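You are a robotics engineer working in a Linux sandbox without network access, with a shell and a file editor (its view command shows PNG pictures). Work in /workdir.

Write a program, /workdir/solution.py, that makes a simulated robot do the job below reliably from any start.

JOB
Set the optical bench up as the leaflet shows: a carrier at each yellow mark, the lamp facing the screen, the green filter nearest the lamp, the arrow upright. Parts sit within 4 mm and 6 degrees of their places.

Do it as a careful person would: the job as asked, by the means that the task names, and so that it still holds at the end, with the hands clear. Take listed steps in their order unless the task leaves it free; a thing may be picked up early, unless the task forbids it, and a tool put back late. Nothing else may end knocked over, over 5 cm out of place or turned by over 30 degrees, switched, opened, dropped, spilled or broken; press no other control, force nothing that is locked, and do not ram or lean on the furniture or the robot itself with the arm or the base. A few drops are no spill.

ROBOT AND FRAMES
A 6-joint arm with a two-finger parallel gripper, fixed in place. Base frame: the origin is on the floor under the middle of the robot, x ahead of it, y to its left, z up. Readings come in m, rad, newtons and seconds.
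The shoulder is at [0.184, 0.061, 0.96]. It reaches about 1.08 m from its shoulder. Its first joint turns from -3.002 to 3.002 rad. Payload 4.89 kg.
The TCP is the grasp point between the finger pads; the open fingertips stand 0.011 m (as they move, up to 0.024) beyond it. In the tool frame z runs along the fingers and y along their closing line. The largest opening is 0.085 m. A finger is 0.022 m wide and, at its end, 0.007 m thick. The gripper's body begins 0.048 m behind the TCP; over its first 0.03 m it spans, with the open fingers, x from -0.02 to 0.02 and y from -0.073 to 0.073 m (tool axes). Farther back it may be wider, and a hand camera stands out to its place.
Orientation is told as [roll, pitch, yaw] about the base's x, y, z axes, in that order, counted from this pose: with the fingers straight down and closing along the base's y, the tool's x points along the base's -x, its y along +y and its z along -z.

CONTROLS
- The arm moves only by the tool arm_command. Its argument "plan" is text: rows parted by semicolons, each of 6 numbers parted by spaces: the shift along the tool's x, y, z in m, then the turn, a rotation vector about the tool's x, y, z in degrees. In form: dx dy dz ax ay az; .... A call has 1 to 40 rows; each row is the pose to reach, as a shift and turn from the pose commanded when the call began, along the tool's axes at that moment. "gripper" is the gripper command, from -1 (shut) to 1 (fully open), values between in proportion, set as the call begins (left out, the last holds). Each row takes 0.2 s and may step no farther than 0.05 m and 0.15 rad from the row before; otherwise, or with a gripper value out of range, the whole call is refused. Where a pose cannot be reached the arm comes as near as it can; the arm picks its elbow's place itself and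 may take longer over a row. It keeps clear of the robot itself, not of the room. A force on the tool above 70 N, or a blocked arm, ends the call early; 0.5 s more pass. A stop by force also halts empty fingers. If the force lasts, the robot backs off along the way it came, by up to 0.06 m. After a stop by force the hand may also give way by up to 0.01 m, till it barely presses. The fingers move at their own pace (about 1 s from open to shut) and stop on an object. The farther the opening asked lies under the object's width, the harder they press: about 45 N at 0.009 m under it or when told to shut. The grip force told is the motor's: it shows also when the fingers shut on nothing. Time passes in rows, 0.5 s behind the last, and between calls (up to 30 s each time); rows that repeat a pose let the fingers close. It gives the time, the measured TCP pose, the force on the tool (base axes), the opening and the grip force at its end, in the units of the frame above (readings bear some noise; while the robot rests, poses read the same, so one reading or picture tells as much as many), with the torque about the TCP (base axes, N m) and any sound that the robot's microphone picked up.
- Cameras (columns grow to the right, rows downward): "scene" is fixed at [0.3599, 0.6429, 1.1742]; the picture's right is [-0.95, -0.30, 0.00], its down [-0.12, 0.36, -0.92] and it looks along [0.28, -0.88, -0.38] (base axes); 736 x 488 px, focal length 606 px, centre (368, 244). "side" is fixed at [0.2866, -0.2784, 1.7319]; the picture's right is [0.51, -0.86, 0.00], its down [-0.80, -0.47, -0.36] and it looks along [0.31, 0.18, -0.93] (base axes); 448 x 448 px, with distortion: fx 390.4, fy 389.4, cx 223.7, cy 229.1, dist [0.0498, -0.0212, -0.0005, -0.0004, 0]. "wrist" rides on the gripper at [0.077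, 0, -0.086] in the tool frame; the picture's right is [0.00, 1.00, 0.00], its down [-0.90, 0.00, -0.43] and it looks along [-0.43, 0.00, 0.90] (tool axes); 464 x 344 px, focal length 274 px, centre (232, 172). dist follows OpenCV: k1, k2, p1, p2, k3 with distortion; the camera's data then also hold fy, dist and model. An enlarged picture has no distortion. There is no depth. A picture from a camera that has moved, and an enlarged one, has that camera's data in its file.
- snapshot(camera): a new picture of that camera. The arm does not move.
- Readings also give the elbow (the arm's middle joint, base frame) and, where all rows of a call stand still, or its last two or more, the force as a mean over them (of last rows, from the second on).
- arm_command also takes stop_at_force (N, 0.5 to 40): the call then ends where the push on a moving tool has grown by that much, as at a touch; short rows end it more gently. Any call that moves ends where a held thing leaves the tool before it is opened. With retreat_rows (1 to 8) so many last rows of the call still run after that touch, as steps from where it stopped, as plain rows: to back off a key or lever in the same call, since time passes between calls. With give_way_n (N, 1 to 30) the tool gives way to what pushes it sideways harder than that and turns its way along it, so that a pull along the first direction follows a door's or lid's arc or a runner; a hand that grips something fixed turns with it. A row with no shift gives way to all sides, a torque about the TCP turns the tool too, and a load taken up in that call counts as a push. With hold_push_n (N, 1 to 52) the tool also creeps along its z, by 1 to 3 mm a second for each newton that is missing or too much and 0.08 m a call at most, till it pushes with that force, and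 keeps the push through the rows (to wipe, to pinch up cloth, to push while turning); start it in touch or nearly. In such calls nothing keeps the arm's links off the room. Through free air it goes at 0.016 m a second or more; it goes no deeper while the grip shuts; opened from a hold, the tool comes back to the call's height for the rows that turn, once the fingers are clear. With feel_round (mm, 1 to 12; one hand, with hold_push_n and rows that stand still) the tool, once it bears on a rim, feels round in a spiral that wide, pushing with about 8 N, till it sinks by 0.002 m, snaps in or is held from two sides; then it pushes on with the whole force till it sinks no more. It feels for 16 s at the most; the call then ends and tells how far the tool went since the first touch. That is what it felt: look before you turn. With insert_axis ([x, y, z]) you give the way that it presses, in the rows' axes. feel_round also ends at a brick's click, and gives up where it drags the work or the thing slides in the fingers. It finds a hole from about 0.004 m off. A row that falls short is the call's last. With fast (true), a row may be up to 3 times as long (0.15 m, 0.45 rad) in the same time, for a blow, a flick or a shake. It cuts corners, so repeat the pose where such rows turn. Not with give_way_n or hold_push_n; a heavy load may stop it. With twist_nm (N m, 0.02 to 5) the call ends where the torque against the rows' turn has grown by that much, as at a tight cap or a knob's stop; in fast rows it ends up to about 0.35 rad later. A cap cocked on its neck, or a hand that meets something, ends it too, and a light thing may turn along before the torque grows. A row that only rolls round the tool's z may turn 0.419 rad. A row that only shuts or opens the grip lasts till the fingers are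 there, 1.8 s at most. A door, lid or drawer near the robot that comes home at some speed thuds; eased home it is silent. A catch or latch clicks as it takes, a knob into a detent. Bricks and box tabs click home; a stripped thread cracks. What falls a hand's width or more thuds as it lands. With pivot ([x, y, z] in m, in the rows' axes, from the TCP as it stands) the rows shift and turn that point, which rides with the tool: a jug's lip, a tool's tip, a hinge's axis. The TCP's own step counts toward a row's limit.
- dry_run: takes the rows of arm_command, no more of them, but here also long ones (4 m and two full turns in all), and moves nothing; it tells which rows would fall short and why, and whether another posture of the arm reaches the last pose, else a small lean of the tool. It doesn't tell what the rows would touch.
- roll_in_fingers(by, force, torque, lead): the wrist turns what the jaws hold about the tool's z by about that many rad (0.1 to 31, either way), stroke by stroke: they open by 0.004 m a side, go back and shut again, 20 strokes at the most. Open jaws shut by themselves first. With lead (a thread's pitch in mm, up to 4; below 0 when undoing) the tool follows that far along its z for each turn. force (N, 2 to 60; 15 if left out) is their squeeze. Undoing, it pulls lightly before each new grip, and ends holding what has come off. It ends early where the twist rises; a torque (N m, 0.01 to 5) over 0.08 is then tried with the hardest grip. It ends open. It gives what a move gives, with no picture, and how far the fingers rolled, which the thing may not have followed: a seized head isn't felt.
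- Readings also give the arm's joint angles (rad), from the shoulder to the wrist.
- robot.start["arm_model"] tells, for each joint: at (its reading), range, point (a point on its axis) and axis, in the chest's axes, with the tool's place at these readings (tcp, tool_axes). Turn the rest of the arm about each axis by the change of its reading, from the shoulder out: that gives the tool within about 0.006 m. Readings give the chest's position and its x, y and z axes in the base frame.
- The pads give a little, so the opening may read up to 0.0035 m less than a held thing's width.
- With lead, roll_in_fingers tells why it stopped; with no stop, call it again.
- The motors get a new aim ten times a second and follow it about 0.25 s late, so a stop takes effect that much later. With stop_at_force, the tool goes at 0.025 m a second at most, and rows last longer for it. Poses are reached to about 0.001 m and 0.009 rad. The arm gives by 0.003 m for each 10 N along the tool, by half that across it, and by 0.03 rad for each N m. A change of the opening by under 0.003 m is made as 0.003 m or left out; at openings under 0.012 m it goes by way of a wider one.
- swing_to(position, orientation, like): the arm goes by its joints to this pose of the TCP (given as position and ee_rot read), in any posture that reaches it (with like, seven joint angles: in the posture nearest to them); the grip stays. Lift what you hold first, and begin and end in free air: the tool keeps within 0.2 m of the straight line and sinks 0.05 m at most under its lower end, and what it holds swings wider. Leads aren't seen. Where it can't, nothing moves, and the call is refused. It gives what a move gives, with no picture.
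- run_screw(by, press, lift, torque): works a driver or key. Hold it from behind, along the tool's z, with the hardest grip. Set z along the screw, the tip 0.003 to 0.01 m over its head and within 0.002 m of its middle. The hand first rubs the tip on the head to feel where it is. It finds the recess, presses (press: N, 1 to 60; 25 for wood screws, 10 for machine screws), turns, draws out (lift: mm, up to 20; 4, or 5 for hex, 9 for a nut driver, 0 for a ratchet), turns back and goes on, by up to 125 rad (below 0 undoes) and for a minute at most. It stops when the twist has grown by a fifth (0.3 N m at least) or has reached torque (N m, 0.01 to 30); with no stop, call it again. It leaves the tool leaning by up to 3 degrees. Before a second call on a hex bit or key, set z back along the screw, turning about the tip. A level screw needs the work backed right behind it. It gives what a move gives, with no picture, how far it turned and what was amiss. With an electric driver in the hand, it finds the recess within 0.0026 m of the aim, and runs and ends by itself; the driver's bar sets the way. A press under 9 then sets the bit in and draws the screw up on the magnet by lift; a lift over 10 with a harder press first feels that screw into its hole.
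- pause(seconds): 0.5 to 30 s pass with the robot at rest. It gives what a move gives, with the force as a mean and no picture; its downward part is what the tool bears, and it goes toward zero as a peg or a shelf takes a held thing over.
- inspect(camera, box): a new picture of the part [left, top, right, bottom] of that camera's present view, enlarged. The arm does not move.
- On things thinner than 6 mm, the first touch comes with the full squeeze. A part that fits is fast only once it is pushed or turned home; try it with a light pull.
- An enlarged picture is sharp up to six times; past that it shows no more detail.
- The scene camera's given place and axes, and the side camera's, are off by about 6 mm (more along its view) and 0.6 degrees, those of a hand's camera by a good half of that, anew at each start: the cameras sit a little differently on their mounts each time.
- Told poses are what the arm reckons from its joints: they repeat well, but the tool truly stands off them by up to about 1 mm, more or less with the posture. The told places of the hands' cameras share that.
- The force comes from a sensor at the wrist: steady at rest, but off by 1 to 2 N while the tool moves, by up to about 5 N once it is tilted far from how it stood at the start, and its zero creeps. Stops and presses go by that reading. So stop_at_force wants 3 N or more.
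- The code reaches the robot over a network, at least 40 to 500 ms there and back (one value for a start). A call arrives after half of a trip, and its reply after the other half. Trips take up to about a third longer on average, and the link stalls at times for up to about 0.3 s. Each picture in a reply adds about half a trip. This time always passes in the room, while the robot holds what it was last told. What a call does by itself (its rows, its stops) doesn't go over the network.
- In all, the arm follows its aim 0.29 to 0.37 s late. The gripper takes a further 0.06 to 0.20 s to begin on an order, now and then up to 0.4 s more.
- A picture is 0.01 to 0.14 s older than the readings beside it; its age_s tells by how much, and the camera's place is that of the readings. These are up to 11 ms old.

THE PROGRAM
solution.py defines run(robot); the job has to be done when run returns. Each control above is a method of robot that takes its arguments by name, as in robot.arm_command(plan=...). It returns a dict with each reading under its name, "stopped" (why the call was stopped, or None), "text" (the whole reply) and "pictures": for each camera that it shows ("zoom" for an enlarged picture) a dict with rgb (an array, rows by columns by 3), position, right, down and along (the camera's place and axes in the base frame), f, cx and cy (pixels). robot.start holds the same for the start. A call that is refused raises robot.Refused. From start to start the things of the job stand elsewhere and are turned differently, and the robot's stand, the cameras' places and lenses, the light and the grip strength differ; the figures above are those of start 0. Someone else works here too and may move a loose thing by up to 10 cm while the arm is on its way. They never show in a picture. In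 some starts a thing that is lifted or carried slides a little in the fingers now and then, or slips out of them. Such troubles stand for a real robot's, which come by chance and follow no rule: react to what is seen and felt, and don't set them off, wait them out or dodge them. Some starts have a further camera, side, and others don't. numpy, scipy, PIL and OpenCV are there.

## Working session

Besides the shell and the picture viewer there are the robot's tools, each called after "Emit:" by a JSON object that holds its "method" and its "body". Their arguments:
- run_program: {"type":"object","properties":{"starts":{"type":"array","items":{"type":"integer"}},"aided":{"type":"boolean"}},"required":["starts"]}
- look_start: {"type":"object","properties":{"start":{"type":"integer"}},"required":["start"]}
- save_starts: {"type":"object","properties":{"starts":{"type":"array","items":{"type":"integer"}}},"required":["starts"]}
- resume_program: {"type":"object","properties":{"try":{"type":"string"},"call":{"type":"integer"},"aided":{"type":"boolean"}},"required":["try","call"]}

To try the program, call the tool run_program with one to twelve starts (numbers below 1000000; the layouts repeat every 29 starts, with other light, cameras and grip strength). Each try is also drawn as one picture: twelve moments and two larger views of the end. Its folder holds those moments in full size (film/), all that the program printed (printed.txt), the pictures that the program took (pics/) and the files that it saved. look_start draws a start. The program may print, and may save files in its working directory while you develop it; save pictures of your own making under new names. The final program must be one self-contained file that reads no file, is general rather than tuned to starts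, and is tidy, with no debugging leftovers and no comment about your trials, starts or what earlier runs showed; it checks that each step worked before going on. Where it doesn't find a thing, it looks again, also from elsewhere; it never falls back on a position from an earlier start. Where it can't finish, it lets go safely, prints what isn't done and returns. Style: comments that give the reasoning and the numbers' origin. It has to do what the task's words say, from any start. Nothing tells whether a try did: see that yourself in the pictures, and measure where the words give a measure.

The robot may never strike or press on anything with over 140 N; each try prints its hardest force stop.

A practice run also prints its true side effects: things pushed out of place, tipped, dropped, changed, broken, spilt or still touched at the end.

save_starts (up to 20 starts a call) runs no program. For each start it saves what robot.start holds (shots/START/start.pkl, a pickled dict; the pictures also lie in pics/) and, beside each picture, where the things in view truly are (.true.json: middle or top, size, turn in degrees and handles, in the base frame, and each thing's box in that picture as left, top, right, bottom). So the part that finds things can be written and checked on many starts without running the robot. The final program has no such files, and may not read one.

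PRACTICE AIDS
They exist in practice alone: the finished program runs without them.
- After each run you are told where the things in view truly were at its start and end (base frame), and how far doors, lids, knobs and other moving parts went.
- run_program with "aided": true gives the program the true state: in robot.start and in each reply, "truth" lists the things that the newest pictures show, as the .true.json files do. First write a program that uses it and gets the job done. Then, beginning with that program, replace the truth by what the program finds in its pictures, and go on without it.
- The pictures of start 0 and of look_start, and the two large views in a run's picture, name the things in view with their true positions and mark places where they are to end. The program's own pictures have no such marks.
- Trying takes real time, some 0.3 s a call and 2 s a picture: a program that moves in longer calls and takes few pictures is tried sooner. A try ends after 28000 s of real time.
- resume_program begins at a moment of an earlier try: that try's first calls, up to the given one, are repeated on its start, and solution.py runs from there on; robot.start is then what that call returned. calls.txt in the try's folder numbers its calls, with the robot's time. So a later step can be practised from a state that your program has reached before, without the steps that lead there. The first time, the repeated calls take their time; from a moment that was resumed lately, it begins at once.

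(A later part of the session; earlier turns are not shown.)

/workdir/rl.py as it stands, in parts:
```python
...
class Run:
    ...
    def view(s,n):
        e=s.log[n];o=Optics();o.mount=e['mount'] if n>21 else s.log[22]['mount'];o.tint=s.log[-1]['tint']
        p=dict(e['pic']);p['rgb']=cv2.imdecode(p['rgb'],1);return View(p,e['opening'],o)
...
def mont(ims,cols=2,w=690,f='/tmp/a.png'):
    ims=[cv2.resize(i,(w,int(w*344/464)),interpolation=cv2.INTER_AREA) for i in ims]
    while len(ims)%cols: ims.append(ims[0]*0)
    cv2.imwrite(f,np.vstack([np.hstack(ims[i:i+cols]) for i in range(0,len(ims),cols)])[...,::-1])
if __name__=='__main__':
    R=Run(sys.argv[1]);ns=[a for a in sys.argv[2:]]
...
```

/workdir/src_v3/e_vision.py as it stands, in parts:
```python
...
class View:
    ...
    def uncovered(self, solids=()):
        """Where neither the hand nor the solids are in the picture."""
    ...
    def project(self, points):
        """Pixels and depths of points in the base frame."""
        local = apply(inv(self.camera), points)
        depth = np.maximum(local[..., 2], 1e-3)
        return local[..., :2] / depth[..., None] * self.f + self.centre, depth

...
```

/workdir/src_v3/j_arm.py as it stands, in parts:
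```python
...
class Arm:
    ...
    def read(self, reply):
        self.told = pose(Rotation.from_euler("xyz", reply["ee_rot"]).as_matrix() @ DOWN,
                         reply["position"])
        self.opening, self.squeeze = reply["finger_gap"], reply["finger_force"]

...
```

Emit:
{"method": "run_program", "body": {"starts": [324,327,331,332,333]}}

```text
start 324: the program ran to its end; ended at 4347 s after 1938 calls; force stops 0; side effects: none; picture: runs/014_start324/film.png
truly, at the start (base frame, m): bench rail middle [0.752, -0.139, 0.757], turned -92.0 degrees; rail carrier middle [0.648, -0.215, 0.762], turned 54.0 degrees; rail carrier middle [0.609, -0.317, 0.762], turned -62.0 degrees; rail carrier middle [0.59, -0.389, 0.762], turned -92.0 degrees; rail carrier middle [0.738, -0.503, 0.762], turned -62.0 degrees; rail carrier middle [0.584, -0.487, 0.762], turned -144.0 degrees; single frame middle [0.855, 0.102, 0.784], turned -90.0 degrees; bench lamp middle [0.923, -0.039, 0.765], turned 173.0 degrees; mounted lens middle [0.855, -0.08, 0.791], turned -90.0 degrees; wide frame middle [0.622, 0.155, 0.784], turned -84.0 degrees; double frame middle [0.598, -0.123, 0.754], turned -12.0 degrees; arrow target middle [0.886, -0.177, 0.771], turned -82.0 degrees; picture screen middle [0.898, -0.272, 0.773], turned -82.0 degrees; aperture plate middle [0.911, -0.366, 0.771], turned -82.0 degrees; colour filter middle [0.923, -0.445, 0.771], turned -82.0 degrees; post holder middle [0.628, 0.099, 0.752], turned -84.0 degrees
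truly, at the end (base frame, m): bench rail middle [0.752, -0.139, 0.757], turned -92.0 degrees; rail carrier middle [0.763, 0.061, 0.784], turned -92.0 degrees; rail carrier middle [0.761, -0.019, 0.784], turned -92.0 degrees; rail carrier middle [0.758, -0.099, 0.784], turned -92.0 degrees; rail carrier middle [0.75, -0.319, 0.784], turned -92.0 degrees; rail carrier middle [0.756, -0.169, 0.784], turned 88.0 degrees; single frame middle [0.758, -0.099, 0.823], turned 178.0 degrees; bench lamp middle [0.763, 0.059, 0.828], turned -2.0 degrees; mounted lens middle [0.756, -0.169, 0.83], turned 178.0 degrees; wide frame middle [0.75, -0.319, 0.823], turned 179.0 degrees; double frame middle [0.761, -0.019, 0.823], turned -2.0 degrees; arrow target middle [0.818, -0.344, 0.741], turned -124.0 degrees; picture screen middle [0.751, -0.32, 0.854], turned 179.0 degrees; aperture plate middle [0.848, -0.311, 0.743], turned -85.0 degrees; colour filter middle [0.761, -0.01, 0.852], turned 178.0 degrees
350 carrier 4: the arm was stopped on its way
592 lamp: the arm was stopped on its way
795 double frame: the arm was stopped on its way
919 double frame: no free way
922 double frame: no free way
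923 double frame: no free way
925 double frame: no free way
1521 arrow: the arm was stopped on its way
1644 arrow: no free way
1646 arrow: no free way
1647 arrow: no free way
1649 arrow: no free way
1746 arrow: no grip on the arrow is free
1802 arrow: no grip on the arrow is free
1858 arrow: no grip on the arrow is free
2019 aperture: the arm was stopped on its way
2466 aperture: the aperture is not to be found
2876 aperture: the aperture is not to be found
3282 aperture: the aperture is not to be found
3339 screen: the arm was stopped on its way
3747 arrow: no grip on the arrow is free
3803 arrow: no grip on the arrow is free
3860 arrow: no grip on the arrow is free
4241 aperture: the aperture is not to be found
4347  None, mistaken)
    ~~~~~~~~~~~~~^^^^^^^^^^^^^^^^^^^^^^^^^^^^^^^^^^^^^^^^^^^^^^^^^^^^
  File "solution.py", line 1749, in look_for
    views, self.doubts = self.overview(), False
                         ~~~~~~~~~~~~~^^
  File "solution.py", line 1702, in overview
    views.append(self.arm.picture())
                 ~~~~~~~~~~~~~~~~^^
  File "solution.py", line 1601, in picture
    return self.view(self.robot.inspect(camera="wrist", box=box)["pictures"]["zoom"])
           ~~~~~~~~~^^^^^^^^^^^^^^^^^^^^^^^^^^^^^^^^^^^^^^^^^^^^^^^^^^^^^^^^^^^^^^^^^
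  File "solution.py", line 2035, in g
    if after: after(self, r, *a, **k)
              ~~~~~^^^^^^^^^^^^^^^^^^
  File "solution.py", line 2049, in _view
    if _n[0] > (900 if DROPS else 520): raise SystemError('too many pictures')
                                        ^^^^^^^^^^^^^^^^^^^^^^^^^^^^^^^^^^^^^^
SystemError: too many pictures

END 901 pics 981 cpu 762 MB

start 327: the program ran to its end; ended at 3536 s after 1919 calls; force stops 0; side effects: none; picture: runs/014_start327/film.png
truly, at the start (base frame, m): bench rail middle [0.601, -0.103, 0.757], turned -90.0 degrees; rail carrier middle [0.494, -0.141, 0.762], turned -32.0 degrees; rail carrier middle [0.463, -0.238, 0.762], turned -110.0 degrees; rail carrier middle [0.426, -0.347, 0.762], turned 169.0 degrees; rail carrier middle [0.505, -0.372, 0.762], turned -31.0 degrees; rail carrier middle [0.67, -0.468, 0.762], turned -102.0 degrees; single frame middle [0.708, 0.185, 0.784], turned -91.0 degrees; bench lamp middle [0.768, 0.06, 0.765], turned -163.0 degrees; mounted lens middle [0.703, 0.003, 0.791], turned -91.0 degrees; wide frame middle [0.448, 0.165, 0.784], turned -87.0 degrees; double frame middle [0.589, 0.286, 0.754], turned 94.0 degrees; arrow target middle [0.735, -0.095, 0.771], turned -84.0 degrees; picture screen middle [0.746, -0.19, 0.773], turned -84.0 degrees; aperture plate middle [0.756, -0.284, 0.771], turned -84.0 degrees; colour filter middle [0.766, -0.364, 0.771], turned -84.0 degrees; post holder middle [0.452, 0.109, 0.752], turned -87.0 degrees
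truly, at the end (base frame, m): bench rail middle [0.601, -0.103, 0.757], turned -90.0 degrees; rail carrier middle [0.604, 0.097, 0.784], turned -90.0 degrees; rail carrier middle [0.604, 0.016, 0.784], turned -90.0 degrees; rail carrier middle [0.605, -0.063, 0.784], turned 90.0 degrees; rail carrier middle [0.605, -0.134, 0.784], turned -90.0 degrees; rail carrier middle [0.605, -0.284, 0.784], turned -90.0 degrees; single frame middle [0.605, -0.063, 0.823], turned -179.0 degrees; bench lamp middle [0.603, 0.095, 0.828], turned 0.0 degrees; mounted lens middle [0.604, -0.134, 0.83], turned -179.0 degrees; wide frame middle [0.58, -0.109, 0.774], turned -167.0 degrees; double frame middle [0.604, 0.016, 0.823], turned -180.0 degrees; arrow target middle [0.713, -0.099, 0.758], turned -83.0 degrees; picture screen middle [0.746, -0.19, 0.773], turned -83.0 degrees; aperture plate middle [0.605, -0.063, 0.852], turned -179.0 degrees; colour filter middle [0.603, 0.018, 0.879], turned 180.0 degrees; pencil case middle [0.971, -0.514, 0.772], turned -98.0 degrees
154 carrier 1: the arm was stopped on its way
740 single frame: the arm was stopped on its way
933 wide frame: the arm was stopped on its way
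1316 wide frame: the wide frame is not to be found
1641 wide frame: the wide frame is not to be found
1961 wide frame: the wide frame is not to be found
2016 filter: the arm was stopped on its way
2372 filter: the filter is not to be found
2636 filter: the filter is not to be found
2899 filter: the filter is not to be found
2948 arrow: the arm was stopped on its way
3060 arrow: the double frame is no longer where it was
3179 arrow: the double frame is no longer where it was
3306 arrow: the double frame is no longer where it was
3536 n.py", line 1752, in look_for
    views += self.close_ups(thing, patch.reshape(-1, 3), 0.3)
             ~~~~~~~~~~~~~~^^^^^^^^^^^^^^^^^^^^^^^^^^^^^^^^^^
  File "solution.py", line 1714, in close_ups
    views.append(self.arm.picture(middle + 1.15 * (points - middle)))
                 ~~~~~~~~~~~~~~~~^^^^^^^^^^^^^^^^^^^^^^^^^^^^^^^^^^^
  File "solution.py", line 1601, in picture
    return self.view(self.robot.inspect(camera="wrist", box=box)["pictures"]["zoom"])
           ~~~~~~~~~^^^^^^^^^^^^^^^^^^^^^^^^^^^^^^^^^^^^^^^^^^^^^^^^^^^^^^^^^^^^^^^^^
  File "solution.py", line 2035, in g
    if after: after(self, r, *a, **k)
              ~~~~~^^^^^^^^^^^^^^^^^^
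  File "solution.py", line 2049, in _view
    if _n[0] > (900 if DROPS else 520): raise SystemError('too many pictures')
                                        ^^^^^^^^^^^^^^^^^^^^^^^^^^^^^^^^^^^^^^
SystemError: too many pictures

END 901 pics 581 cpu 667 MB

start 331: the program ran to its end; ended at 4133 s after 1898 calls; force stops 0; side effects: none; picture: runs/014_start331/film.png
truly, at the start (base frame, m): bench rail middle [0.757, -0.138, 0.757], turned -90.0 degrees; rail carrier middle [0.637, -0.116, 0.762], turned -92.0 degrees; rail carrier middle [0.625, -0.185, 0.762], turned -156.0 degrees; rail carrier middle [0.633, -0.267, 0.762], turned 37.0 degrees; rail carrier middle [0.615, -0.339, 0.762], turned -145.0 degrees; rail carrier middle [0.812, -0.53, 0.762], turned -124.0 degrees; single frame middle [0.855, 0.152, 0.784], turned -90.0 degrees; bench lamp middle [0.96, 0.149, 0.756], turned -1.0 degrees; mounted lens middle [0.855, -0.03, 0.791], turned -90.0 degrees; wide frame middle [0.655, 0.108, 0.784], turned -104.0 degrees; double frame middle [0.756, 0.251, 0.754], turned -71.0 degrees; arrow target middle [0.88, -0.156, 0.771], turned -91.0 degrees; picture screen middle [0.878, -0.251, 0.773], turned -91.0 degrees; aperture plate middle [0.877, -0.346, 0.771], turned -91.0 degrees; colour filter middle [0.878, -0.426, 0.771], turned -91.0 degrees; post holder middle [0.641, 0.054, 0.752], turned -104.0 degrees
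truly, at the end (base frame, m): bench rail middle [0.757, -0.138, 0.757], turned -90.0 degrees; rail carrier middle [0.762, 0.062, 0.784], turned -90.0 degrees; rail carrier middle [0.762, -0.018, 0.784], turned 90.0 degrees; rail carrier middle [0.761, -0.097, 0.784], turned 90.0 degrees; rail carrier middle [0.76, -0.17, 0.784], turned 90.0 degrees; rail carrier middle [0.759, -0.318, 0.784], turned -90.0 degrees; single frame middle [0.761, -0.096, 0.823], turned -180.0 degrees; bench lamp middle [0.762, 0.059, 0.828], turned 0.0 degrees; mounted lens middle [0.776, -0.131, 0.792], turned -123.0 degrees; wide frame middle [0.76, -0.318, 0.823], turned -180.0 degrees; double frame middle [0.762, -0.018, 0.823], turned 180.0 degrees; arrow target middle [0.762, -0.027, 0.852], turned 0.0 degrees; picture screen middle [0.881, -0.251, 0.773], turned -91.0 degrees; aperture plate middle [0.823, -0.287, 0.751], turned 13.0 degrees; colour filter middle [0.81, -0.298, 0.752], turned -82.0 degrees
284 carrier 3: the arm was stopped on its way
726 double frame: the arm was stopped on its way
1003 lens: the arm was stopped on its way
1436 lens: the lens is not to be found
1833 lens: the lens is not to be found
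2246 lens: the lens is not to be found
2389 filter: the arm was stopped on its way
2496 filter: no grip on the filter is free
2551 filter: no grip on the filter is free
2606 filter: no grip on the filter is free
2681 arrow: the arm was stopped on its way
2890 aperture: the arm was stopped on its way
3393 aperture: the aperture is not to be found
3807 aperture: the aperture is not to be found
4133  None, mistaken)
    ~~~~~~~~~~~~~^^^^^^^^^^^^^^^^^^^^^^^^^^^^^^^^^^^^^^^^^^^^^^^^^^^^
  File "solution.py", line 1749, in look_for
    views, self.doubts = self.overview(), False
                         ~~~~~~~~~~~~~^^
  File "solution.py", line 1702, in overview
    views.append(self.arm.picture())
                 ~~~~~~~~~~~~~~~~^^
  File "solution.py", line 1601, in picture
    return self.view(self.robot.inspect(camera="wrist", box=box)["pictures"]["zoom"])
           ~~~~~~~~~^^^^^^^^^^^^^^^^^^^^^^^^^^^^^^^^^^^^^^^^^^^^^^^^^^^^^^^^^^^^^^^^^
  File "solution.py", line 2035, in g
    if after: after(self, r, *a, **k)
              ~~~~~^^^^^^^^^^^^^^^^^^
  File "solution.py", line 2049, in _view
    if _n[0] > (900 if DROPS else 520): raise SystemError('too many pictures')
                                        ^^^^^^^^^^^^^^^^^^^^^^^^^^^^^^^^^^^^^^
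SystemError: too many pictures

END 901 pics 803 cpu 711 MB

start 332: the program ran to its end; ended at 2951 s after 1330 calls; force stops 0; side effects: none; picture: runs/014_start332/film.png
truly, at the start (base frame, m): bench rail middle [0.702, -0.094, 0.757], turned -91.0 degrees; rail carrier middle [0.598, -0.129, 0.762], turned 130.0 degrees; rail carrier middle [0.603, -0.194, 0.762], turned -90.0 degrees; rail carrier middle [0.539, -0.289, 0.762], turned -98.0 degrees; rail carrier middle [0.603, -0.418, 0.762], turned -123.0 degrees; rail carrier middle [0.76, -0.443, 0.762], turned -4.0 degrees; single frame middle [0.805, 0.202, 0.784], turned -90.0 degrees; bench lamp middle [0.879, -0.042, 0.756], turned 14.0 degrees; mounted lens middle [0.805, 0.02, 0.791], turned -90.0 degrees; wide frame middle [0.585, 0.166, 0.784], turned -98.0 degrees; double frame middle [0.532, -0.043, 0.754], turned -76.0 degrees; arrow target middle [0.822, -0.131, 0.771], turned -88.0 degrees; picture screen middle [0.825, -0.226, 0.773], turned -88.0 degrees; aperture plate middle [0.829, -0.321, 0.771], turned -88.0 degrees; colour filter middle [0.834, -0.401, 0.771], turned -88.0 degrees; post holder middle [0.577, 0.11, 0.752], turned -98.0 degrees
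truly, at the end (base frame, m): bench rail middle [0.702, -0.094, 0.757], turned -91.0 degrees; rail carrier middle [0.711, 0.106, 0.784], turned 89.0 degrees; rail carrier middle [0.709, 0.026, 0.784], turned -91.0 degrees; rail carrier middle [0.707, -0.054, 0.784], turned -91.0 degrees; rail carrier middle [0.705, -0.125, 0.784], turned -92.0 degrees; rail carrier middle [0.701, -0.274, 0.784], turned -91.0 degrees; single frame middle [0.708, -0.054, 0.823], turned 179.0 degrees; bench lamp middle [0.71, 0.103, 0.828], turned -1.0 degrees; mounted lens middle [0.706, -0.125, 0.83], turned 178.0 degrees; wide frame middle [0.702, -0.274, 0.823], turned 179.0 degrees; double frame middle [0.71, 0.026, 0.823], turned 179.0 degrees; arrow target middle [0.71, 0.017, 0.852], turned -1.0 degrees; picture screen middle [0.702, -0.274, 0.854], turned -2.0 degrees; aperture plate middle [0.708, -0.054, 0.852], turned 179.0 degrees; colour filter middle [0.71, 0.036, 0.852], turned -1.0 degrees; plate holder middle [0.828, -0.266, 0.748], turned -88.0 degrees
166 carrier 1: the arm was stopped on its way
697 double frame: the arm was stopped on its way
811 double frame: the double frame is no longer where it was
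992 single frame: the arm was stopped on its way
1260 filter: the arm was stopped on its way
1442 arrow: the arm was stopped on its way
1703 screen: the arm was stopped on its way
END 581 pics 582 cpu 590 MB

start 333: the program ran to its end; ended at 2526 s after 1199 calls; force stops 0; side effects: none; picture: runs/014_start333/film.png
truly, at the start (base frame, m): bench rail middle [0.696, -0.061, 0.757], turned -90.0 degrees; rail carrier middle [0.594, -0.1, 0.762], turned -75.0 degrees; rail carrier middle [0.561, -0.23, 0.762], turned 75.0 degrees; rail carrier middle [0.588, -0.315, 0.762], turned 115.0 degrees; rail carrier middle [0.683, -0.407, 0.762], turned 30.0 degrees; rail carrier middle [0.618, -0.534, 0.762], turned 14.0 degrees; single frame middle [0.803, 0.185, 0.784], turned -91.0 degrees; bench lamp middle [0.891, -0.027, 0.756], turned -177.0 degrees; mounted lens middle [0.8, 0.003, 0.791], turned -91.0 degrees; wide frame middle [0.564, 0.23, 0.784], turned -76.0 degrees; double frame middle [0.566, -0.006, 0.754], turned -60.0 degrees; arrow target middle [0.802, -0.146, 0.771], turned -92.0 degrees; picture screen middle [0.798, -0.241, 0.773], turned -92.0 degrees; aperture plate middle [0.795, -0.336, 0.771], turned -92.0 degrees; colour filter middle [0.794, -0.416, 0.771], turned -92.0 degrees; plate holder middle [0.798, -0.281, 0.748], turned -92.0 degrees
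truly, at the end (base frame, m): bench rail middle [0.696, -0.061, 0.757], turned -90.0 degrees; rail carrier middle [0.7, 0.139, 0.784], turned -90.0 degrees; rail carrier middle [0.701, 0.059, 0.784], turned -91.0 degrees; rail carrier middle [0.7, -0.02, 0.784], turned 89.0 degrees; rail carrier middle [0.7, -0.091, 0.784], turned 90.0 degrees; rail carrier middle [0.698, -0.24, 0.784], turned -90.0 degrees; single frame middle [0.7, -0.02, 0.823], turned 179.0 degrees; bench lamp middle [0.7, 0.137, 0.828], turned 0.0 degrees; mounted lens middle [0.7, -0.091, 0.83], turned 0.0 degrees; wide frame middle [0.698, -0.24, 0.823], turned 179.0 degrees; double frame middle [0.701, 0.059, 0.823], turned 179.0 degrees; arrow target middle [0.701, 0.05, 0.852], turned 179.0 degrees; picture screen middle [0.699, -0.24, 0.854], turned -1.0 degrees; aperture plate middle [0.7, -0.02, 0.852], turned 179.0 degrees; colour filter middle [0.744, 0.067, 0.754], turned 67.0 degrees; plate holder middle [0.799, -0.281, 0.748], turned -92.0 degrees
156 carrier 1: the arm was stopped on its way
309 carrier 2: the arm was stopped on its way
409 carrier 2: the arm was stopped on its way
618 carrier 4: the arm was stopped on its way
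1076 lens: the arm was stopped on its way
1268 wide frame: the arm was stopped on its way
1461 filter: the arm was stopped on its way
1542 filter: no grip on the filter is free
1574 filter: no grip on the filter is free
1605 filter: no grip on the filter is free
1667 arrow: the arm was stopped on its way
1747 arrow: no grip on the arrow is free
1813 arrow: no free way
1816 arrow: no free way
1817 arrow: no free way
1818 arrow: no free way
2135 screen: the arm was stopped on its way
2400 filter: no grip on the filter is free
2438 filter: no grip on the filter is free
2472 filter: no grip on the filter is free
2526 Not done: the filter is not at its place.
END 530 pics 474 cpu 561 MB
```

```bash
cd /workdir && for s in 324 327 331 333; do echo "######## $s"; grep -nE "DROP|find |plan|NO PLAN|^[a-zA-Z]|gone" runs/014_start$s/log.txt | awk '/DROP/{c=14} c>0{print substr($0,1,190); c--}' | head -95; done
```

```text
######## 324
93: 347.0| 107 DROP carrier 4 17 26 [ 726.1 -261.1  815.4] [  0.1  -0.2 -57.9]
94:carrier 4: the arm was stopped on its way
96: 416.1| 118   find carrier 4 v79 0.49 ([0.5831, -0.2588, 0.7624], 1)
97: 436.3| 118   find carrier 4 v82 0.73 ([0.5826, -0.2587, 0.7624], 1)
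99: 436.3| 118   plan 0.7 rank 0.6 w 22 lean 1 0 room 0.008 0.008 direct +0
114: 480.3| 121   find carrier 4 v90 0.65 ([0.7563, -0.168, 0.784], 0)
118: 490.6| 122   find carrier 5 v93 0.68 ([0.7388, -0.5017, 0.7622], 0)
120: 490.6| 122   plan 0.6 rank 0.6 w 22 lean 0 0 room 0.008 0.008 direct +0
135: 533.4| 126   find carrier 5 v101 0.63 ([0.7505, -0.3183, 0.7844], 0)
139: 543.8| 127   find lamp v104 0.66 ([0.9235, -0.0382, 0.7656], 99)
142: 555.4| 128   find carrier 1 v107 0.63 ([0.7636, 0.0616, 0.7846], 0)
145: 555.4| 136   plan 0.5 rank 0.0 w 62 lean 2 23 room 0.008 0.008 VIA [593.5 288.8 745.7] [ -93.2  -27.7 -122.4]
152: 588.4| 137 DROP lamp 30 31 [594.3 289.4 795.6] [ -93.4  -27.6 -122.3]
153:lamp: the arm was stopped on its way
156: 652.2| 151   find lamp v127 0.54 ([0.6302, 0.3192, 0.7563], 74)
157: 675.7| 152   find lamp v130 0.70 ([0.6301, 0.3191, 0.7565], 74)
160: 688.6| 153   find carrier 1 v133 0.64 ([0.7637, 0.0616, 0.7842], 0)
163: 688.6| 153   plan 2.8 rank 0.0 w 62 lean 37 38 room 0.008 0.008 direct +0
177: 739.0| 159   find lamp v141 0.86 ([0.763, 0.0598, 0.8282], 1)
181: 753.8| 160   find double frame v144 0.77 ([0.5987, -0.1213, 0.7545], 90)
184: 764.4| 161   find carrier 2 v147 0.61 ([0.7612, -0.0181, 0.7844], 0)
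187: 764.4| 164   plan 5.6 rank 1.8 w 59 lean 45 45 room 0.008 0.008 direct +0
194: 791.4| 165 DROP double frame 18 36 [640.8 -60.  881.5] [70.1 -4.2 86.6]
196:double frame: the arm was stopped on its way
198: 859.4| 179   find double frame v167 0.48 ([0.6555, -0.0124, 0.7613], 65)
199: 883.8| 180   find double frame v170 0.76 ([0.6556, -0.0125, 0.7613], 65)
202: 899.4| 181   find carrier 2 v173 0.56 ([0.7612, -0.0181, 0.7846], 1)
205: 899.4| 181   plan 2.6 rank 0.0 w 59 lean 29 38 room 0.008 0.008 direct +0
212:double frame: no free way
214:double frame: no free way
216:double frame: no free way
218:double frame: no free way
220: 946.0| 187   find double frame v179 0.61 ([0.6817, -0.0152, 0.7544], 90)
222: 993.7| 190   gone lamp
223: 993.7| 199   find lamp v193 0.42 ([0.7666, 0.0605, 0.8328], 32)
224:1016.5| 199   find double frame v196 0.65 ([0.6815, -0.0151, 0.7547], 90)
373:1518.0| 258 DROP arrow 7 23 [ 876.1 -156.7  905.9] [  2.3  -2.1 -95.6]
375:arrow: the arm was stopped on its way
377:1581.6| 260   gone lamp
378:1581.6| 267   find arrow v299 0.75 ([0.8441, -0.3577, 0.7422], 91)
379:1581.6| 270   find lamp v299 0.55 ([0.764, 0.0599, 0.8284], 1)
380:1602.2| 271   find arrow v302 0.91 ([0.8436, -0.3577, 0.7421], 90)
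383:1614.4| 271   find double frame v305 0.76 ([0.7616, -0.018, 0.8233], 0)
386:1614.4| 284   plan 8.2 rank 5.4 w 56 lean 15 15 room 0.008 0.008 VIA [636.  334.2 742.3] [ -29.6  110.4 -110.4]
393:arrow: no free way
395:arrow: no free way
397:arrow: no free way
399:arrow: no free way
401:1662.8| 288   find arrow v311 0.89 ([0.8225, -0.3404, 0.7422], 90)
403:1733.0| 292   find arrow v328 0.87 ([0.8228, -0.3406, 0.7423], 90)
443:2015.5| 434 DROP aperture 7 24 [ 889.2 -325.1  907. ] [  0.3   1.  -94.5]
445:aperture: the arm was stopped on its way
447:2080.7| 446   find aperture v389 0.32 ([0.587, 0.1292, 0.782], 62)
448:2106.9| 447   find aperture v392 0.10 ([0.5724, 0.1299, 0.7395], 90)
449:2165.2| 460   find aperture v409 0.10 ([0.7613, -0.0272, 0.852], 5)
450:2235.3| 473   find aperture v426 0.14 ([0.9403, -0.4157, 0.7691], 156)
451:2302.0| 485   find aperture v443 0.12 ([0.7568, -0.1012, 0.8521], 92)
452:2371.3| 499   find aperture v460 0.12 ([0.8784, 0.0273, 0.7844], 44)
453:2440.8| 511   find aperture v477 0.16 ([0.9361, -0.3963, 0.7694], 61)
454:2465.8| 512   find aperture v480 0.13 ([0.9081, -0.3662, 0.7734], 171)
455:aperture: the aperture is not to be found
456:2517.4| 520   find aperture v494 0.30 ([0.5901, 0.1009, 0.7765], 108)
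457:2537.6| 522   find aperture v497 0.15 ([0.5758, 0.0658, 0.7406], 92)
458:2596.2| 534   find aperture v514 0.16 ([0.8826, -0.0002, 0.7725], 52)
486:3336.0| 656 DROP screen 7 23 [ 884.3 -282.2  905.4] [  1.6  -1.6 -95.2]
488:screen: the arm was stopped on its way
490:3401.2| 670   find screen v713 0.80 ([0.825, -0.2235, 0.7505], 87)
491:3401.2| 677   find aperture v713 0.29 ([0.5878, 0.1179, 0.7782], 30)
492:3429.1| 677   find screen v716 0.88 ([0.8247, -0.2236, 0.7506], 87)
495:3438.4| 678   find wide frame v719 0.61 ([0.7508, -0.3183, 0.8232], 0)
498:3438.4| 696   plan 6.7 rank 5.4 w 60 lean 5 8 room 0.008 0.008 VIA [650.  280.  742.3] [-90.   0.   0.]
508:3502.2| 699   find screen v726 0.77 ([0.6493, 0.3095, 0.7417], 89)
511:3517.1| 700   find wide frame v729 0.63 ([0.7509, -0.3182, 0.8231], 0)
514:3517.1| 700   plan 7.6 rank 2.4 w 80 lean 52 38 room 0.008 0.008 direct +0
528:3578.4| 704   find screen v737 0.62 ([0.751, -0.3187, 0.8547], 0)
532:3591.4| 704   find carrier 1 v740 0.58 ([0.7638, 0.0619, 0.7847], 0)
536:3607.7| 706   find carrier 2 v743 0.50 ([0.7613, -0.0182, 0.7846], 0)
540:3618.4| 706   find carrier 3 v746 0.56 ([0.7582, -0.0983, 0.7847], 0)
625:    if _n[0] > (900 if DROPS else 520): raise SystemError('too many pictures')
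627:SystemError: too many pictures
######## 327
37: 150.6|  97 DROP carrier 1 1 16 [ 494.6 -138.9  816.1] [ -0.6   0.2 148. ]
38:carrier 1: the arm was stopped on its way
40: 210.5| 107   find carrier 1 v46 0.44 ([0.4941, -0.1383, 0.7626], 1)
41: 228.4| 108   find carrier 1 v49 0.70 ([0.4943, -0.1384, 0.7627], 0)
43: 228.4| 108   plan 1.6 rank 1.6 w 22 lean 0 0 room 0.008 0.008 direct +0
57: 268.0| 112   find carrier 1 v57 0.44 ([0.6043, 0.0995, 0.785], 0)
61: 281.5| 113   find carrier 2 v60 0.69 ([0.4639, -0.2364, 0.7628], 0)
63: 281.5| 114   plan 0.7 rank 0.6 w 22 lean 0 0 room 0.008 0.008 direct +0
77: 325.2| 116   find carrier 2 v68 0.60 ([0.6046, 0.0185, 0.7848], 0)
81: 338.9| 117   find carrier 3 v71 0.66 ([0.4266, -0.3455, 0.7624], 0)
83: 338.9| 118   plan 0.7 rank 0.6 w 22 lean 0 0 room 0.008 0.008 direct +0
98: 382.3| 121   find carrier 3 v79 0.53 ([0.6054, -0.061, 0.7849], 0)
102: 394.0| 122   find carrier 4 v82 0.71 ([0.5056, -0.37, 0.7626], 0)
104: 394.0| 122   plan 0.6 rank 0.6 w 22 lean 0 0 room 0.008 0.008 direct +0
221: 737.5| 164 DROP single frame 21 22 [604.8 -60.3 848.4] [0. 0. 0.]
222:single frame: the arm was stopped on its way
224: 792.6| 170   find single frame v165 0.62 ([0.605, -0.061, 0.8238], 0)
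225: 806.3| 170   find single frame v168 0.85 ([0.6052, -0.0612, 0.824], 0)
229: 816.2| 172   find lens v171 0.78 ([0.7035, 0.0074, 0.7923], 3)
232: 827.7| 173   find carrier 4 v174 0.60 ([0.6056, -0.1313, 0.7848], 0)
235: 827.7| 176   plan 4.1 rank 0.0 w 56 lean 3 0 room 0.008 0.008 direct +0
249: 876.4| 181   find lens v182 0.68 ([0.6064, -0.1315, 0.8313], 0)
253: 892.0| 183   find wide frame v185 0.84 ([0.4485, 0.1672, 0.7847], 0)
256: 906.6| 184   find carrier 5 v188 0.65 ([0.606, -0.2816, 0.7846], 0)
259: 906.6| 185   plan 1.5 rank 1.5 w 8 lean 0 0 room 0.008 0.008 direct +0
266: 930.5| 187 DROP wide frame 14 27 [588.5 -52.1 906.7] [   0.3    0.3 -138.7]
268:wide frame: the arm was stopped on its way
270: 990.2| 197   find wide frame v208 0.21 ([0.3696, -0.0165, 0.7757], 171)
271:1008.9| 199   find wide frame v211 0.10 ([0.3649, 0.0109, 0.7723], 40)
272:1063.1| 210   find wide frame v228 0.14 ([0.9742, -0.5045, 0.7933], 49)
273:1126.9| 219   find wide frame v245 0.15 ([0.9781, -0.4922, 0.7913], 50)
274:1188.9| 229   find wide frame v262 0.15 ([0.975, -0.5089, 0.7911], 38)
275:1252.1| 240   find wide frame v279 0.13 ([0.9723, -0.5065, 0.7924], 140)
276:1315.6| 250   find wide frame v296 0.14 ([0.9709, -0.4875, 0.7991], 45)
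277:wide frame: the wide frame is not to be found
278:1365.6| 257   find wide frame v310 0.14 ([0.9629, -0.5239, 0.7996], 34)
279:1411.3| 265   find wide frame v324 0.12 ([0.9789, -0.4894, 0.791], 43)
280:1455.9| 271   find wide frame v338 0.17 ([0.3671, 0.1657, 0.769], 38)
281:1474.8| 273   find wide frame v341 0.05 ([0.3667, 0.1662, 0.7671], 40)
308:2013.2| 354 DROP filter 23 26 [612.1  18.8 906. ] [ 0.2 -0.1  3.4]
309:filter: the arm was stopped on its way
311:2071.2| 361   find filter v508 0.02 ([0.6031, 0.0277, 0.8529], 1)
312:2071.2| 367   find wide frame v508 0.13 ([0.9702, -0.5156, 0.794], 36)
313:2123.6| 372   find filter v522 0.04 ([0.6031, 0.0308, 0.8495], 87)
314:2123.6| 379   find wide frame v522 0.14 ([0.9732, -0.5022, 0.794], 44)
315:2171.4| 385   find filter v536 0.06 ([0.6072, 0.0289, 0.8509], 9)
316:2171.4| 390   find wide frame v536 0.18 ([0.365, -0.175, 0.7647], 39)
317:2221.5| 392   gone wide frame
318:2221.5| 395   find filter v550 0.05 ([0.6041, 0.0278, 0.8535], 4)
319:2221.5| 402   find wide frame v550 0.13 ([0.9827, -0.5244, 0.777], 38)
320:2272.2| 408   find filter v564 0.06 ([0.6054, 0.0288, 0.8529], 2)
321:2272.2| 414   find wide frame v564 0.13 ([0.978, -0.5032, 0.7894], 53)
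322:2321.0| 420   find filter v578 0.04 ([0.5997, 0.01, 0.85], 91)
354:2944.5| 509 DROP arrow 0 22 [738.1 -92.9 794. ] [-2.7 -2.3 96.3]
355:arrow: the arm was stopped on its way
357:3002.5| 516   find arrow v786 0.56 ([0.736, -0.0932, 0.7714], 4)
358:3002.5| 519   find filter v786 0.05 ([0.604, 0.0305, 0.8505], 85)
359:3021.3| 520   find arrow v789 0.72 ([0.7358, -0.0935, 0.7712], 4)
362:3033.9| 521   find double frame v792 0.64 ([0.6046, 0.0187, 0.8237], 0)
365:3033.9| 522   plan 1.9 rank 1.8 w 50 lean 4 0 room 0.008 0.008 direct +0
374:arrow: the double frame is no longer where it was
382:3128.8| 531   find filter v812 0.06 ([0.6074, 0.0291, 0.8504], 8)
383:3145.4| 531   find arrow v815 0.72 ([0.7355, -0.093, 0.7712], 4)
386:3156.8| 532   find double frame v818 0.66 ([0.6046, 0.0185, 0.824], 0)
389:3156.8| 535   plan 2.9 rank 2.8 w 50 lean 4 0 room 0.008 0.008 direct +0
398:arrow: the double frame is no longer where it was
406:3250.2| 544   find filter v838 0.05 ([0.6041, 0.028, 0.8544], 4)
477:    if _n[0] > (900 if DROPS else 520): raise SystemError('too many pictures')
479:SystemError: too many pictures
######## 331
74: 280.4|  98 DROP carrier 3 8 25 [ 678.1 -219.1  816.5] [ -0.2  -0.6 176.8]
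75:carrier 3: the arm was stopped on its way
77: 349.5| 109   find carrier 3 v68 0.57 ([0.6635, -0.2337, 0.7628], 0)
78: 370.0| 110   find carrier 3 v71 0.71 ([0.6636, -0.2338, 0.7629], 0)
80: 370.0| 110   plan 0.7 rank 0.6 w 22 lean 0 0 room 0.008 0.008 direct +0
94: 417.8| 113   find carrier 3 v79 0.54 ([0.7594, -0.0959, 0.785], 0)
98: 429.9| 113   find carrier 4 v82 0.71 ([0.614, -0.3378, 0.7629], 0)
100: 429.9| 114   plan 0.7 rank 0.6 w 22 lean 0 0 room 0.008 0.008 direct +0
115: 476.1| 117   find carrier 4 v90 0.60 ([0.7597, -0.1664, 0.7847], 0)
119: 486.9| 117   find carrier 5 v93 0.68 ([0.8115, -0.5287, 0.7627], 0)
121: 486.9| 118   plan 1.7 rank 1.6 w 22 lean 7 8 room 0.008 0.008 direct +0
135: 528.4| 121   find carrier 5 v101 0.65 ([0.7585, -0.3167, 0.7847], 0)
139: 540.2| 122   find lamp v104 0.69 ([0.9591, 0.151, 0.7569], 74)
142: 553.0| 123   find carrier 1 v107 0.63 ([0.7609, 0.0633, 0.7848], 0)
192: 722.3| 146 DROP double frame 5 35 [791.6 265.1 971.7] [ 77.6 -54.9 -54.6]
194:double frame: the arm was stopped on its way
196: 782.9| 160   find double frame v151 0.52 ([1.0238, 0.3461, 0.7556], 90)
197: 805.6| 160   find double frame v154 0.82 ([1.024, 0.3464, 0.7551], 90)
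200: 818.6| 161   find carrier 2 v157 0.61 ([0.7605, -0.0167, 0.7846], 0)
203: 818.6| 161   plan 6.7 rank 2.2 w 59 lean 30 60 room 0.008 0.008 direct +0
218: 875.6| 166   find double frame v165 0.67 ([0.7609, -0.0168, 0.8236], 0)
222: 885.6| 167   find single frame v168 0.93 ([0.8539, 0.1537, 0.7849], 0)
225: 899.1| 168   find carrier 3 v171 0.56 ([0.7594, -0.0958, 0.7848], 0)
228: 899.1| 170   plan 0.0 rank 0.0 w 59 lean 0 0 room 0.008 0.008 direct +0
242: 952.4| 175   find single frame v179 0.86 ([0.7598, -0.0961, 0.8239], 0)
246: 961.5| 176   find lens v182 0.84 ([0.8541, -0.0282, 0.7924], 0)
249: 974.6| 177   find carrier 4 v185 0.57 ([0.7594, -0.1664, 0.7849], 0)
252: 974.6| 180   plan 4.0 rank 0.0 w 56 lean 0 0 room 0.008 0.008 direct +0
259: 999.8| 182 DROP lens 11 23 [ 812.4 -101.4  899.8] [-0.2 -0.3 45.2]
261:lens: the arm was stopped on its way
263:1065.8| 198   find lens v205 0.22 ([1.0941, 0.3581, 0.7675], 50)
264:1089.9| 199   find lens v207 0.09 ([1.1018, 0.3672, 0.7563], 40)
265:1148.0| 209   find lens v223 0.17 ([1.1073, 0.1942, 0.782], 137)
266:1162.9| 211   find lens v225 0.12 ([1.1178, 0.1806, 0.7612], 108)
267:1218.4| 225   find lens v241 0.11 ([0.7563, 0.0586, 0.7621], 54)
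268:1287.5| 237   find lens v257 0.10 ([0.7706, -0.1388, 0.7644], 50)
269:1355.0| 246   find lens v273 0.07 ([0.7606, -0.0952, 0.7638], 73)
270:1418.0| 256   find lens v289 0.18 ([1.0831, 0.1589, 0.7939], 48)
271:1436.1| 258   find lens v292 0.15 ([1.1132, 0.1751, 0.7576], 68)
272:lens: the lens is not to be found
273:1486.3| 267   find lens v306 0.25 ([1.1019, 0.2675, 0.7879], 41)
274:1502.1| 268   find lens v308 0.10 ([1.095, 0.2833, 0.7749], 128)
328:2386.0| 403 DROP filter 11 27 [ 869.2 -277.6  913.9] [  -1.5    2.3 -119.9]
330:filter: the arm was stopped on its way
332:2453.2| 414   find filter v534 0.76 ([0.8109, -0.2906, 0.7525], 70)
333:2453.2| 423   find lens v534 0.27 ([1.1, 0.2519, 0.7917], 42)
334:2483.0| 424   find filter v537 0.84 ([0.8113, -0.2908, 0.7521], 70)
337:2495.9| 425   find double frame v540 0.69 ([0.7609, -0.0169, 0.8237], 0)
340:2495.9| 469   NO PLAN
341:filter: no grip on the filter is free
342:2537.2| 470   find filter v543 0.81 ([0.8111, -0.2907, 0.7525], 70)
345:2550.8| 471   find double frame v546 0.70 ([0.7608, -0.0169, 0.8238], 0)
348:2550.8| 513   NO PLAN
349:filter: no grip on the filter is free
350:2592.0| 514   find filter v549 0.85 ([0.8114, -0.2908, 0.752], 70)
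353:2606.3| 515   find double frame v552 0.71 ([0.761, -0.0168, 0.8238], 0)
372:2677.1| 560 DROP arrow 0 21 [ 880.  -154.1  795.2] [  2.5  -1.8 -90.5]
373:arrow: the arm was stopped on its way
375:2745.8| 563   gone lens
376:2745.8| 568   find arrow v578 0.69 ([0.8787, -0.1542, 0.7719], 2)
377:2745.8| 578   find lens v578 0.17 ([1.0933, 0.2945, 0.7748], 115)
378:2770.5| 579   find arrow v581 0.66 ([0.8785, -0.1544, 0.7715], 2)
381:2783.4| 580   find double frame v584 0.72 ([0.7609, -0.0169, 0.8237], 0)
384:2783.4| 581   plan 1.9 rank 1.8 w 50 lean 2 0 room 0.008 0.008 direct +0
398:2838.6| 585   find arrow v592 0.47 ([0.7614, -0.0257, 0.853], 1)
402:2850.8| 585   find aperture v595 0.46 ([0.8766, -0.3446, 0.7718], 2)
405:2864.8| 586   find single frame v598 0.93 ([0.7598, -0.0946, 0.8238], 1)
408:2864.8| 588   plan 1.9 rank 1.8 w 50 lean 2 1 room 0.008 0.008 direct +0
415:2887.1| 589 DROP aperture 11 22 [ 857.5 -243.4  914.6] [   1.4   -1.7 -127.6]
417:aperture: the arm was stopped on its way
419:2953.4| 592   gone filter
420:2953.4| 601   find filter v618 0.23 ([0.7829, -0.2995, 0.7774], 83)
421:2953.4| 609   find aperture v618 0.14 ([0.854, -0.0522, 0.7428], 92)
422:3021.0| 618   find aperture v632 0.16 ([0.8537, -0.0527, 0.7419], 92)
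423:3040.4| 619   find aperture v635 0.17 ([0.8541, -0.0516, 0.7403], 92)
424:3102.9| 633   find aperture v652 0.14 ([0.76, -0.0926, 0.8527], 6)
425:3172.6| 644   find aperture v669 0.11 ([0.5163, 0.2552, 0.7793], 97)
426:3242.5| 657   find aperture v686 0.17 ([0.801, 0.0271, 0.7413], 90)
427:3264.9| 659   find aperture v689 0.33 ([0.8249, 0.0301, 0.7629], 61)
429:3333.7| 665   find aperture v706 0.20 ([0.8014, 0.009, 0.7403], 90)
430:3393.2| 678   find aperture v723 0.12 ([0.8959, -0.3074, 0.7722], 108)
431:aperture: the aperture is not to be found
463:    if _n[0] > (900 if DROPS else 520): raise SystemError('too many pictures')
465:SystemError: too many pictures
######## 333
67: 306.3|  99 DROP carrier 2 3 18 [ 577.5 -210.4  816.4] [-0.2  0.4 75.8]
68:carrier 2: the arm was stopped on its way
70: 368.1| 111   find carrier 2 v80 0.55 ([0.5783, -0.2081, 0.7628], 0)
71: 389.9| 111   find carrier 2 v83 0.73 ([0.5783, -0.2081, 0.763], 1)
73: 389.9| 111   plan 0.7 rank 0.6 w 22 lean 1 0 room 0.008 0.008 direct +0
81:carrier 2: the arm was stopped on its way
83: 466.0| 123   find carrier 2 v103 0.30 ([0.5798, -0.151, 0.7591], 90)
84: 484.7| 125   find carrier 2 v106 0.39 ([0.5799, -0.151, 0.7587], 90)
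86: 484.7| 125   plan 5.0 rank 1.2 w 22 lean 45 45 room 0.008 0.008 direct +0
100: 533.1| 128   find carrier 2 v114 0.67 ([0.7005, 0.0607, 0.7848], 0)
104: 544.6| 128   find carrier 3 v117 0.65 ([0.5874, -0.3138, 0.763], 0)
106: 544.6| 129   plan 0.7 rank 0.6 w 22 lean 0 0 room 0.008 0.008 direct +0
121: 586.8| 132   find carrier 3 v125 0.66 ([0.7, -0.02, 0.7847], 0)
125: 600.7| 133   find carrier 4 v128 0.67 ([0.6824, -0.4065, 0.7627], 0)
263:1073.2| 190 DROP lens 1 23 [799.6   3.8 830.1] [  0.    0.  -91.1]
264:lens: the arm was stopped on its way
266:1130.2| 197   find lens v238 0.63 ([0.8025, 0.0009, 0.7929], 6)
267:1146.0| 198   find lens v241 0.75 ([0.8021, 0.0009, 0.7928], 6)
270:1158.8| 199   find carrier 4 v244 0.56 ([0.6996, -0.0903, 0.785], 0)
273:1158.8| 199   plan 1.3 rank 0.0 w 56 lean 27 23 room 0.008 0.008 direct +0
288:1209.3| 204   find lens v252 0.77 ([0.7, -0.0904, 0.8316], 0)
292:1224.4| 205   find wide frame v255 0.87 ([0.5641, 0.2311, 0.7849], 0)
295:1237.1| 206   find carrier 5 v258 0.66 ([0.6978, -0.2393, 0.785], 0)
298:1237.1| 207   plan 1.5 rank 1.5 w 8 lean 0 0 room 0.008 0.008 direct +0
305:1265.7| 209 DROP wide frame 21 32 [699.2 -96.3 902.4] [-0.1 -0.2 28.3]
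306:wide frame: the arm was stopped on its way
308:1325.9| 220   find wide frame v278 0.47 ([0.7832, -0.1368, 0.7816], 60)
309:1345.3| 221   find wide frame v281 0.71 ([0.7831, -0.1367, 0.7813], 60)
312:1355.0| 222   find carrier 5 v284 0.68 ([0.6979, -0.2393, 0.7849], 1)
315:1355.0| 235   plan 9.3 rank 6.6 w 12 lean 34 30 room 0.008 0.008 direct +0
329:1409.2| 238   find wide frame v292 0.77 ([0.6981, -0.2395, 0.8239], 0)
333:1418.8| 238   find filter v295 0.56 ([0.793, -0.4147, 0.7722], 0)
336:1431.3| 239   find double frame v298 0.77 ([0.7005, 0.0601, 0.8237], 0)
339:1431.3| 241   plan 1.9 rank 1.8 w 50 lean 0 0 room 0.008 0.008 direct +0
346:1458.3| 242 DROP filter 23 30 [751.8 -13.8 909.3] [-0.5 -0.5 17.2]
348:filter: the arm was stopped on its way
350:1516.3| 251   find filter v318 0.36 ([0.7451, 0.0627, 0.7568], 83)
351:1531.7| 252   find filter v321 0.63 ([0.7444, 0.0669, 0.7549], 71)
354:1542.1| 253   find double frame v324 0.84 ([0.7004, 0.06, 0.8238], 0)
357:1542.1| 265   NO PLAN
358:filter: no grip on the filter is free
359:1563.7| 266   find filter v327 0.69 ([0.7444, 0.067, 0.7548], 71)
362:1573.7| 266   find double frame v330 0.79 ([0.7005, 0.0601, 0.824], 0)
365:1573.7| 279   NO PLAN
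366:filter: no grip on the filter is free
367:1595.2| 279   find filter v333 0.68 ([0.7442, 0.0671, 0.755], 71)
370:1605.2| 280   find double frame v336 0.77 ([0.7005, 0.0601, 0.8238], 0)
373:1605.2| 294   NO PLAN
389:1663.7| 300 DROP arrow 13 21 [755.9 -25.6 908.1] [  -1.2   -0.8 -144.3]
391:arrow: the arm was stopped on its way
393:1719.5| 309   find arrow v362 0.58 ([0.7472, 0.0272, 0.7638], 80)
394:1736.6| 309   find arrow v365 0.71 ([0.7471, 0.0274, 0.7638], 82)
397:1746.7| 310   find double frame v368 0.76 ([0.7005, 0.06, 0.824], 0)
400:1746.7| 325   NO PLAN
401:arrow: no grip on the arrow is free
402:1772.1| 326   find arrow v371 0.71 ([0.7473, 0.0274, 0.7637], 82)
405:1782.5| 327   find double frame v374 0.80 ([0.7005, 0.0601, 0.8241], 0)
408:1782.5| 342   plan 8.5 rank 5.4 w 56 lean 17 15 room 0.008 0.008 VIA [604.  365.8 742.5] [-87.8 -23.5  23.5]
415:arrow: no free way
417:arrow: no free way
419:arrow: no free way
421:arrow: no free way
502:2132.6| 387 DROP screen 2 22 [ 800.6 -239.3  848.6] [-0.3 -0.5 88.1]
503:screen: the arm was stopped on its way
505:2194.5| 394   find screen v458 0.49 ([0.8001, -0.2388, 0.7738], 1)
506:2207.7| 395   find screen v461 0.59 ([0.7998, -0.2387, 0.7738], 0)
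509:2218.0| 396   find wide frame v464 0.80 ([0.698, -0.2395, 0.824], 0)
512:2218.0| 396   plan 1.0 rank 0.6 w 80 lean 0 0 room 0.008 0.008 direct +0
525:2265.0| 400   find screen v472 0.67 ([0.6982, -0.2393, 0.855], 0)
529:2276.4| 400   find carrier 1 v475 0.56 ([0.7005, 0.1399, 0.785], 0)
533:2286.9| 401   find carrier 2 v478 0.58 ([0.7007, 0.0602, 0.7848], 0)
537:2296.7| 402   find carrier 3 v481 0.57 ([0.6998, -0.0194, 0.7853], 0)
541:2306.2| 403   find carrier 4 v484 0.55 ([0.6996, -0.0902, 0.7853], 0)
545:2321.0| 404   find carrier 5 v487 0.59 ([0.698, -0.2394, 0.7851], 0)
549:2334.7| 406   find lamp v490 0.90 ([0.6998, 0.1382, 0.8286], 1)
553:2345.2| 407   find double frame v493 0.88 ([0.7005, 0.0602, 0.8239], 0)
```

```bash
cd /workdir && python3 - <<'EOF'
exec(open('rl.py').read().split("if __name__")[0])
def best(R,ns,p,k=2):
    c=[]
    for n in ns:
        v=R.view(n);px,d=v.project(np.array(p))
        if (px>30).all() and (px<v.size-30).all() and v.uncovered()[int(px[1]),int(px[0])]>0: c.append((d/v.f,n,px))
    c.sort(key=lambda x:x[0]);out=[]
    for s,n,px in c[:k]:
        v=R.view(n);r=int(0.075/s);im=cv2.getRectSubPix(v.rgb.astype(np.uint8),(int(r*2*464/344),2*r),tuple(map(float,px)));im=cv2.resize(im,(464,344),interpolation=cv2.INTER_CUBIC);cv2.putText(im,str(n),(5,20),0,0.6,(255,0,255),2);out.append(im)
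    return out
ims=[]
ims+=best(Run('runs/014_start324'),range(373,390),[0.848,-0.311,0.743],3)
ims+=best(Run('runs/014_start327'),range(192,209),[0.58,-0.109,0.774],3)
ims+=best(Run('runs/014_start331'),range(189,206),[0.776,-0.131,0.792],3)
ims+=best(Run('runs/014_start331'),range(602,619),[0.823,-0.287,0.751],3)
mont(ims,3,464)
EOF
```

```text
(no output)
```

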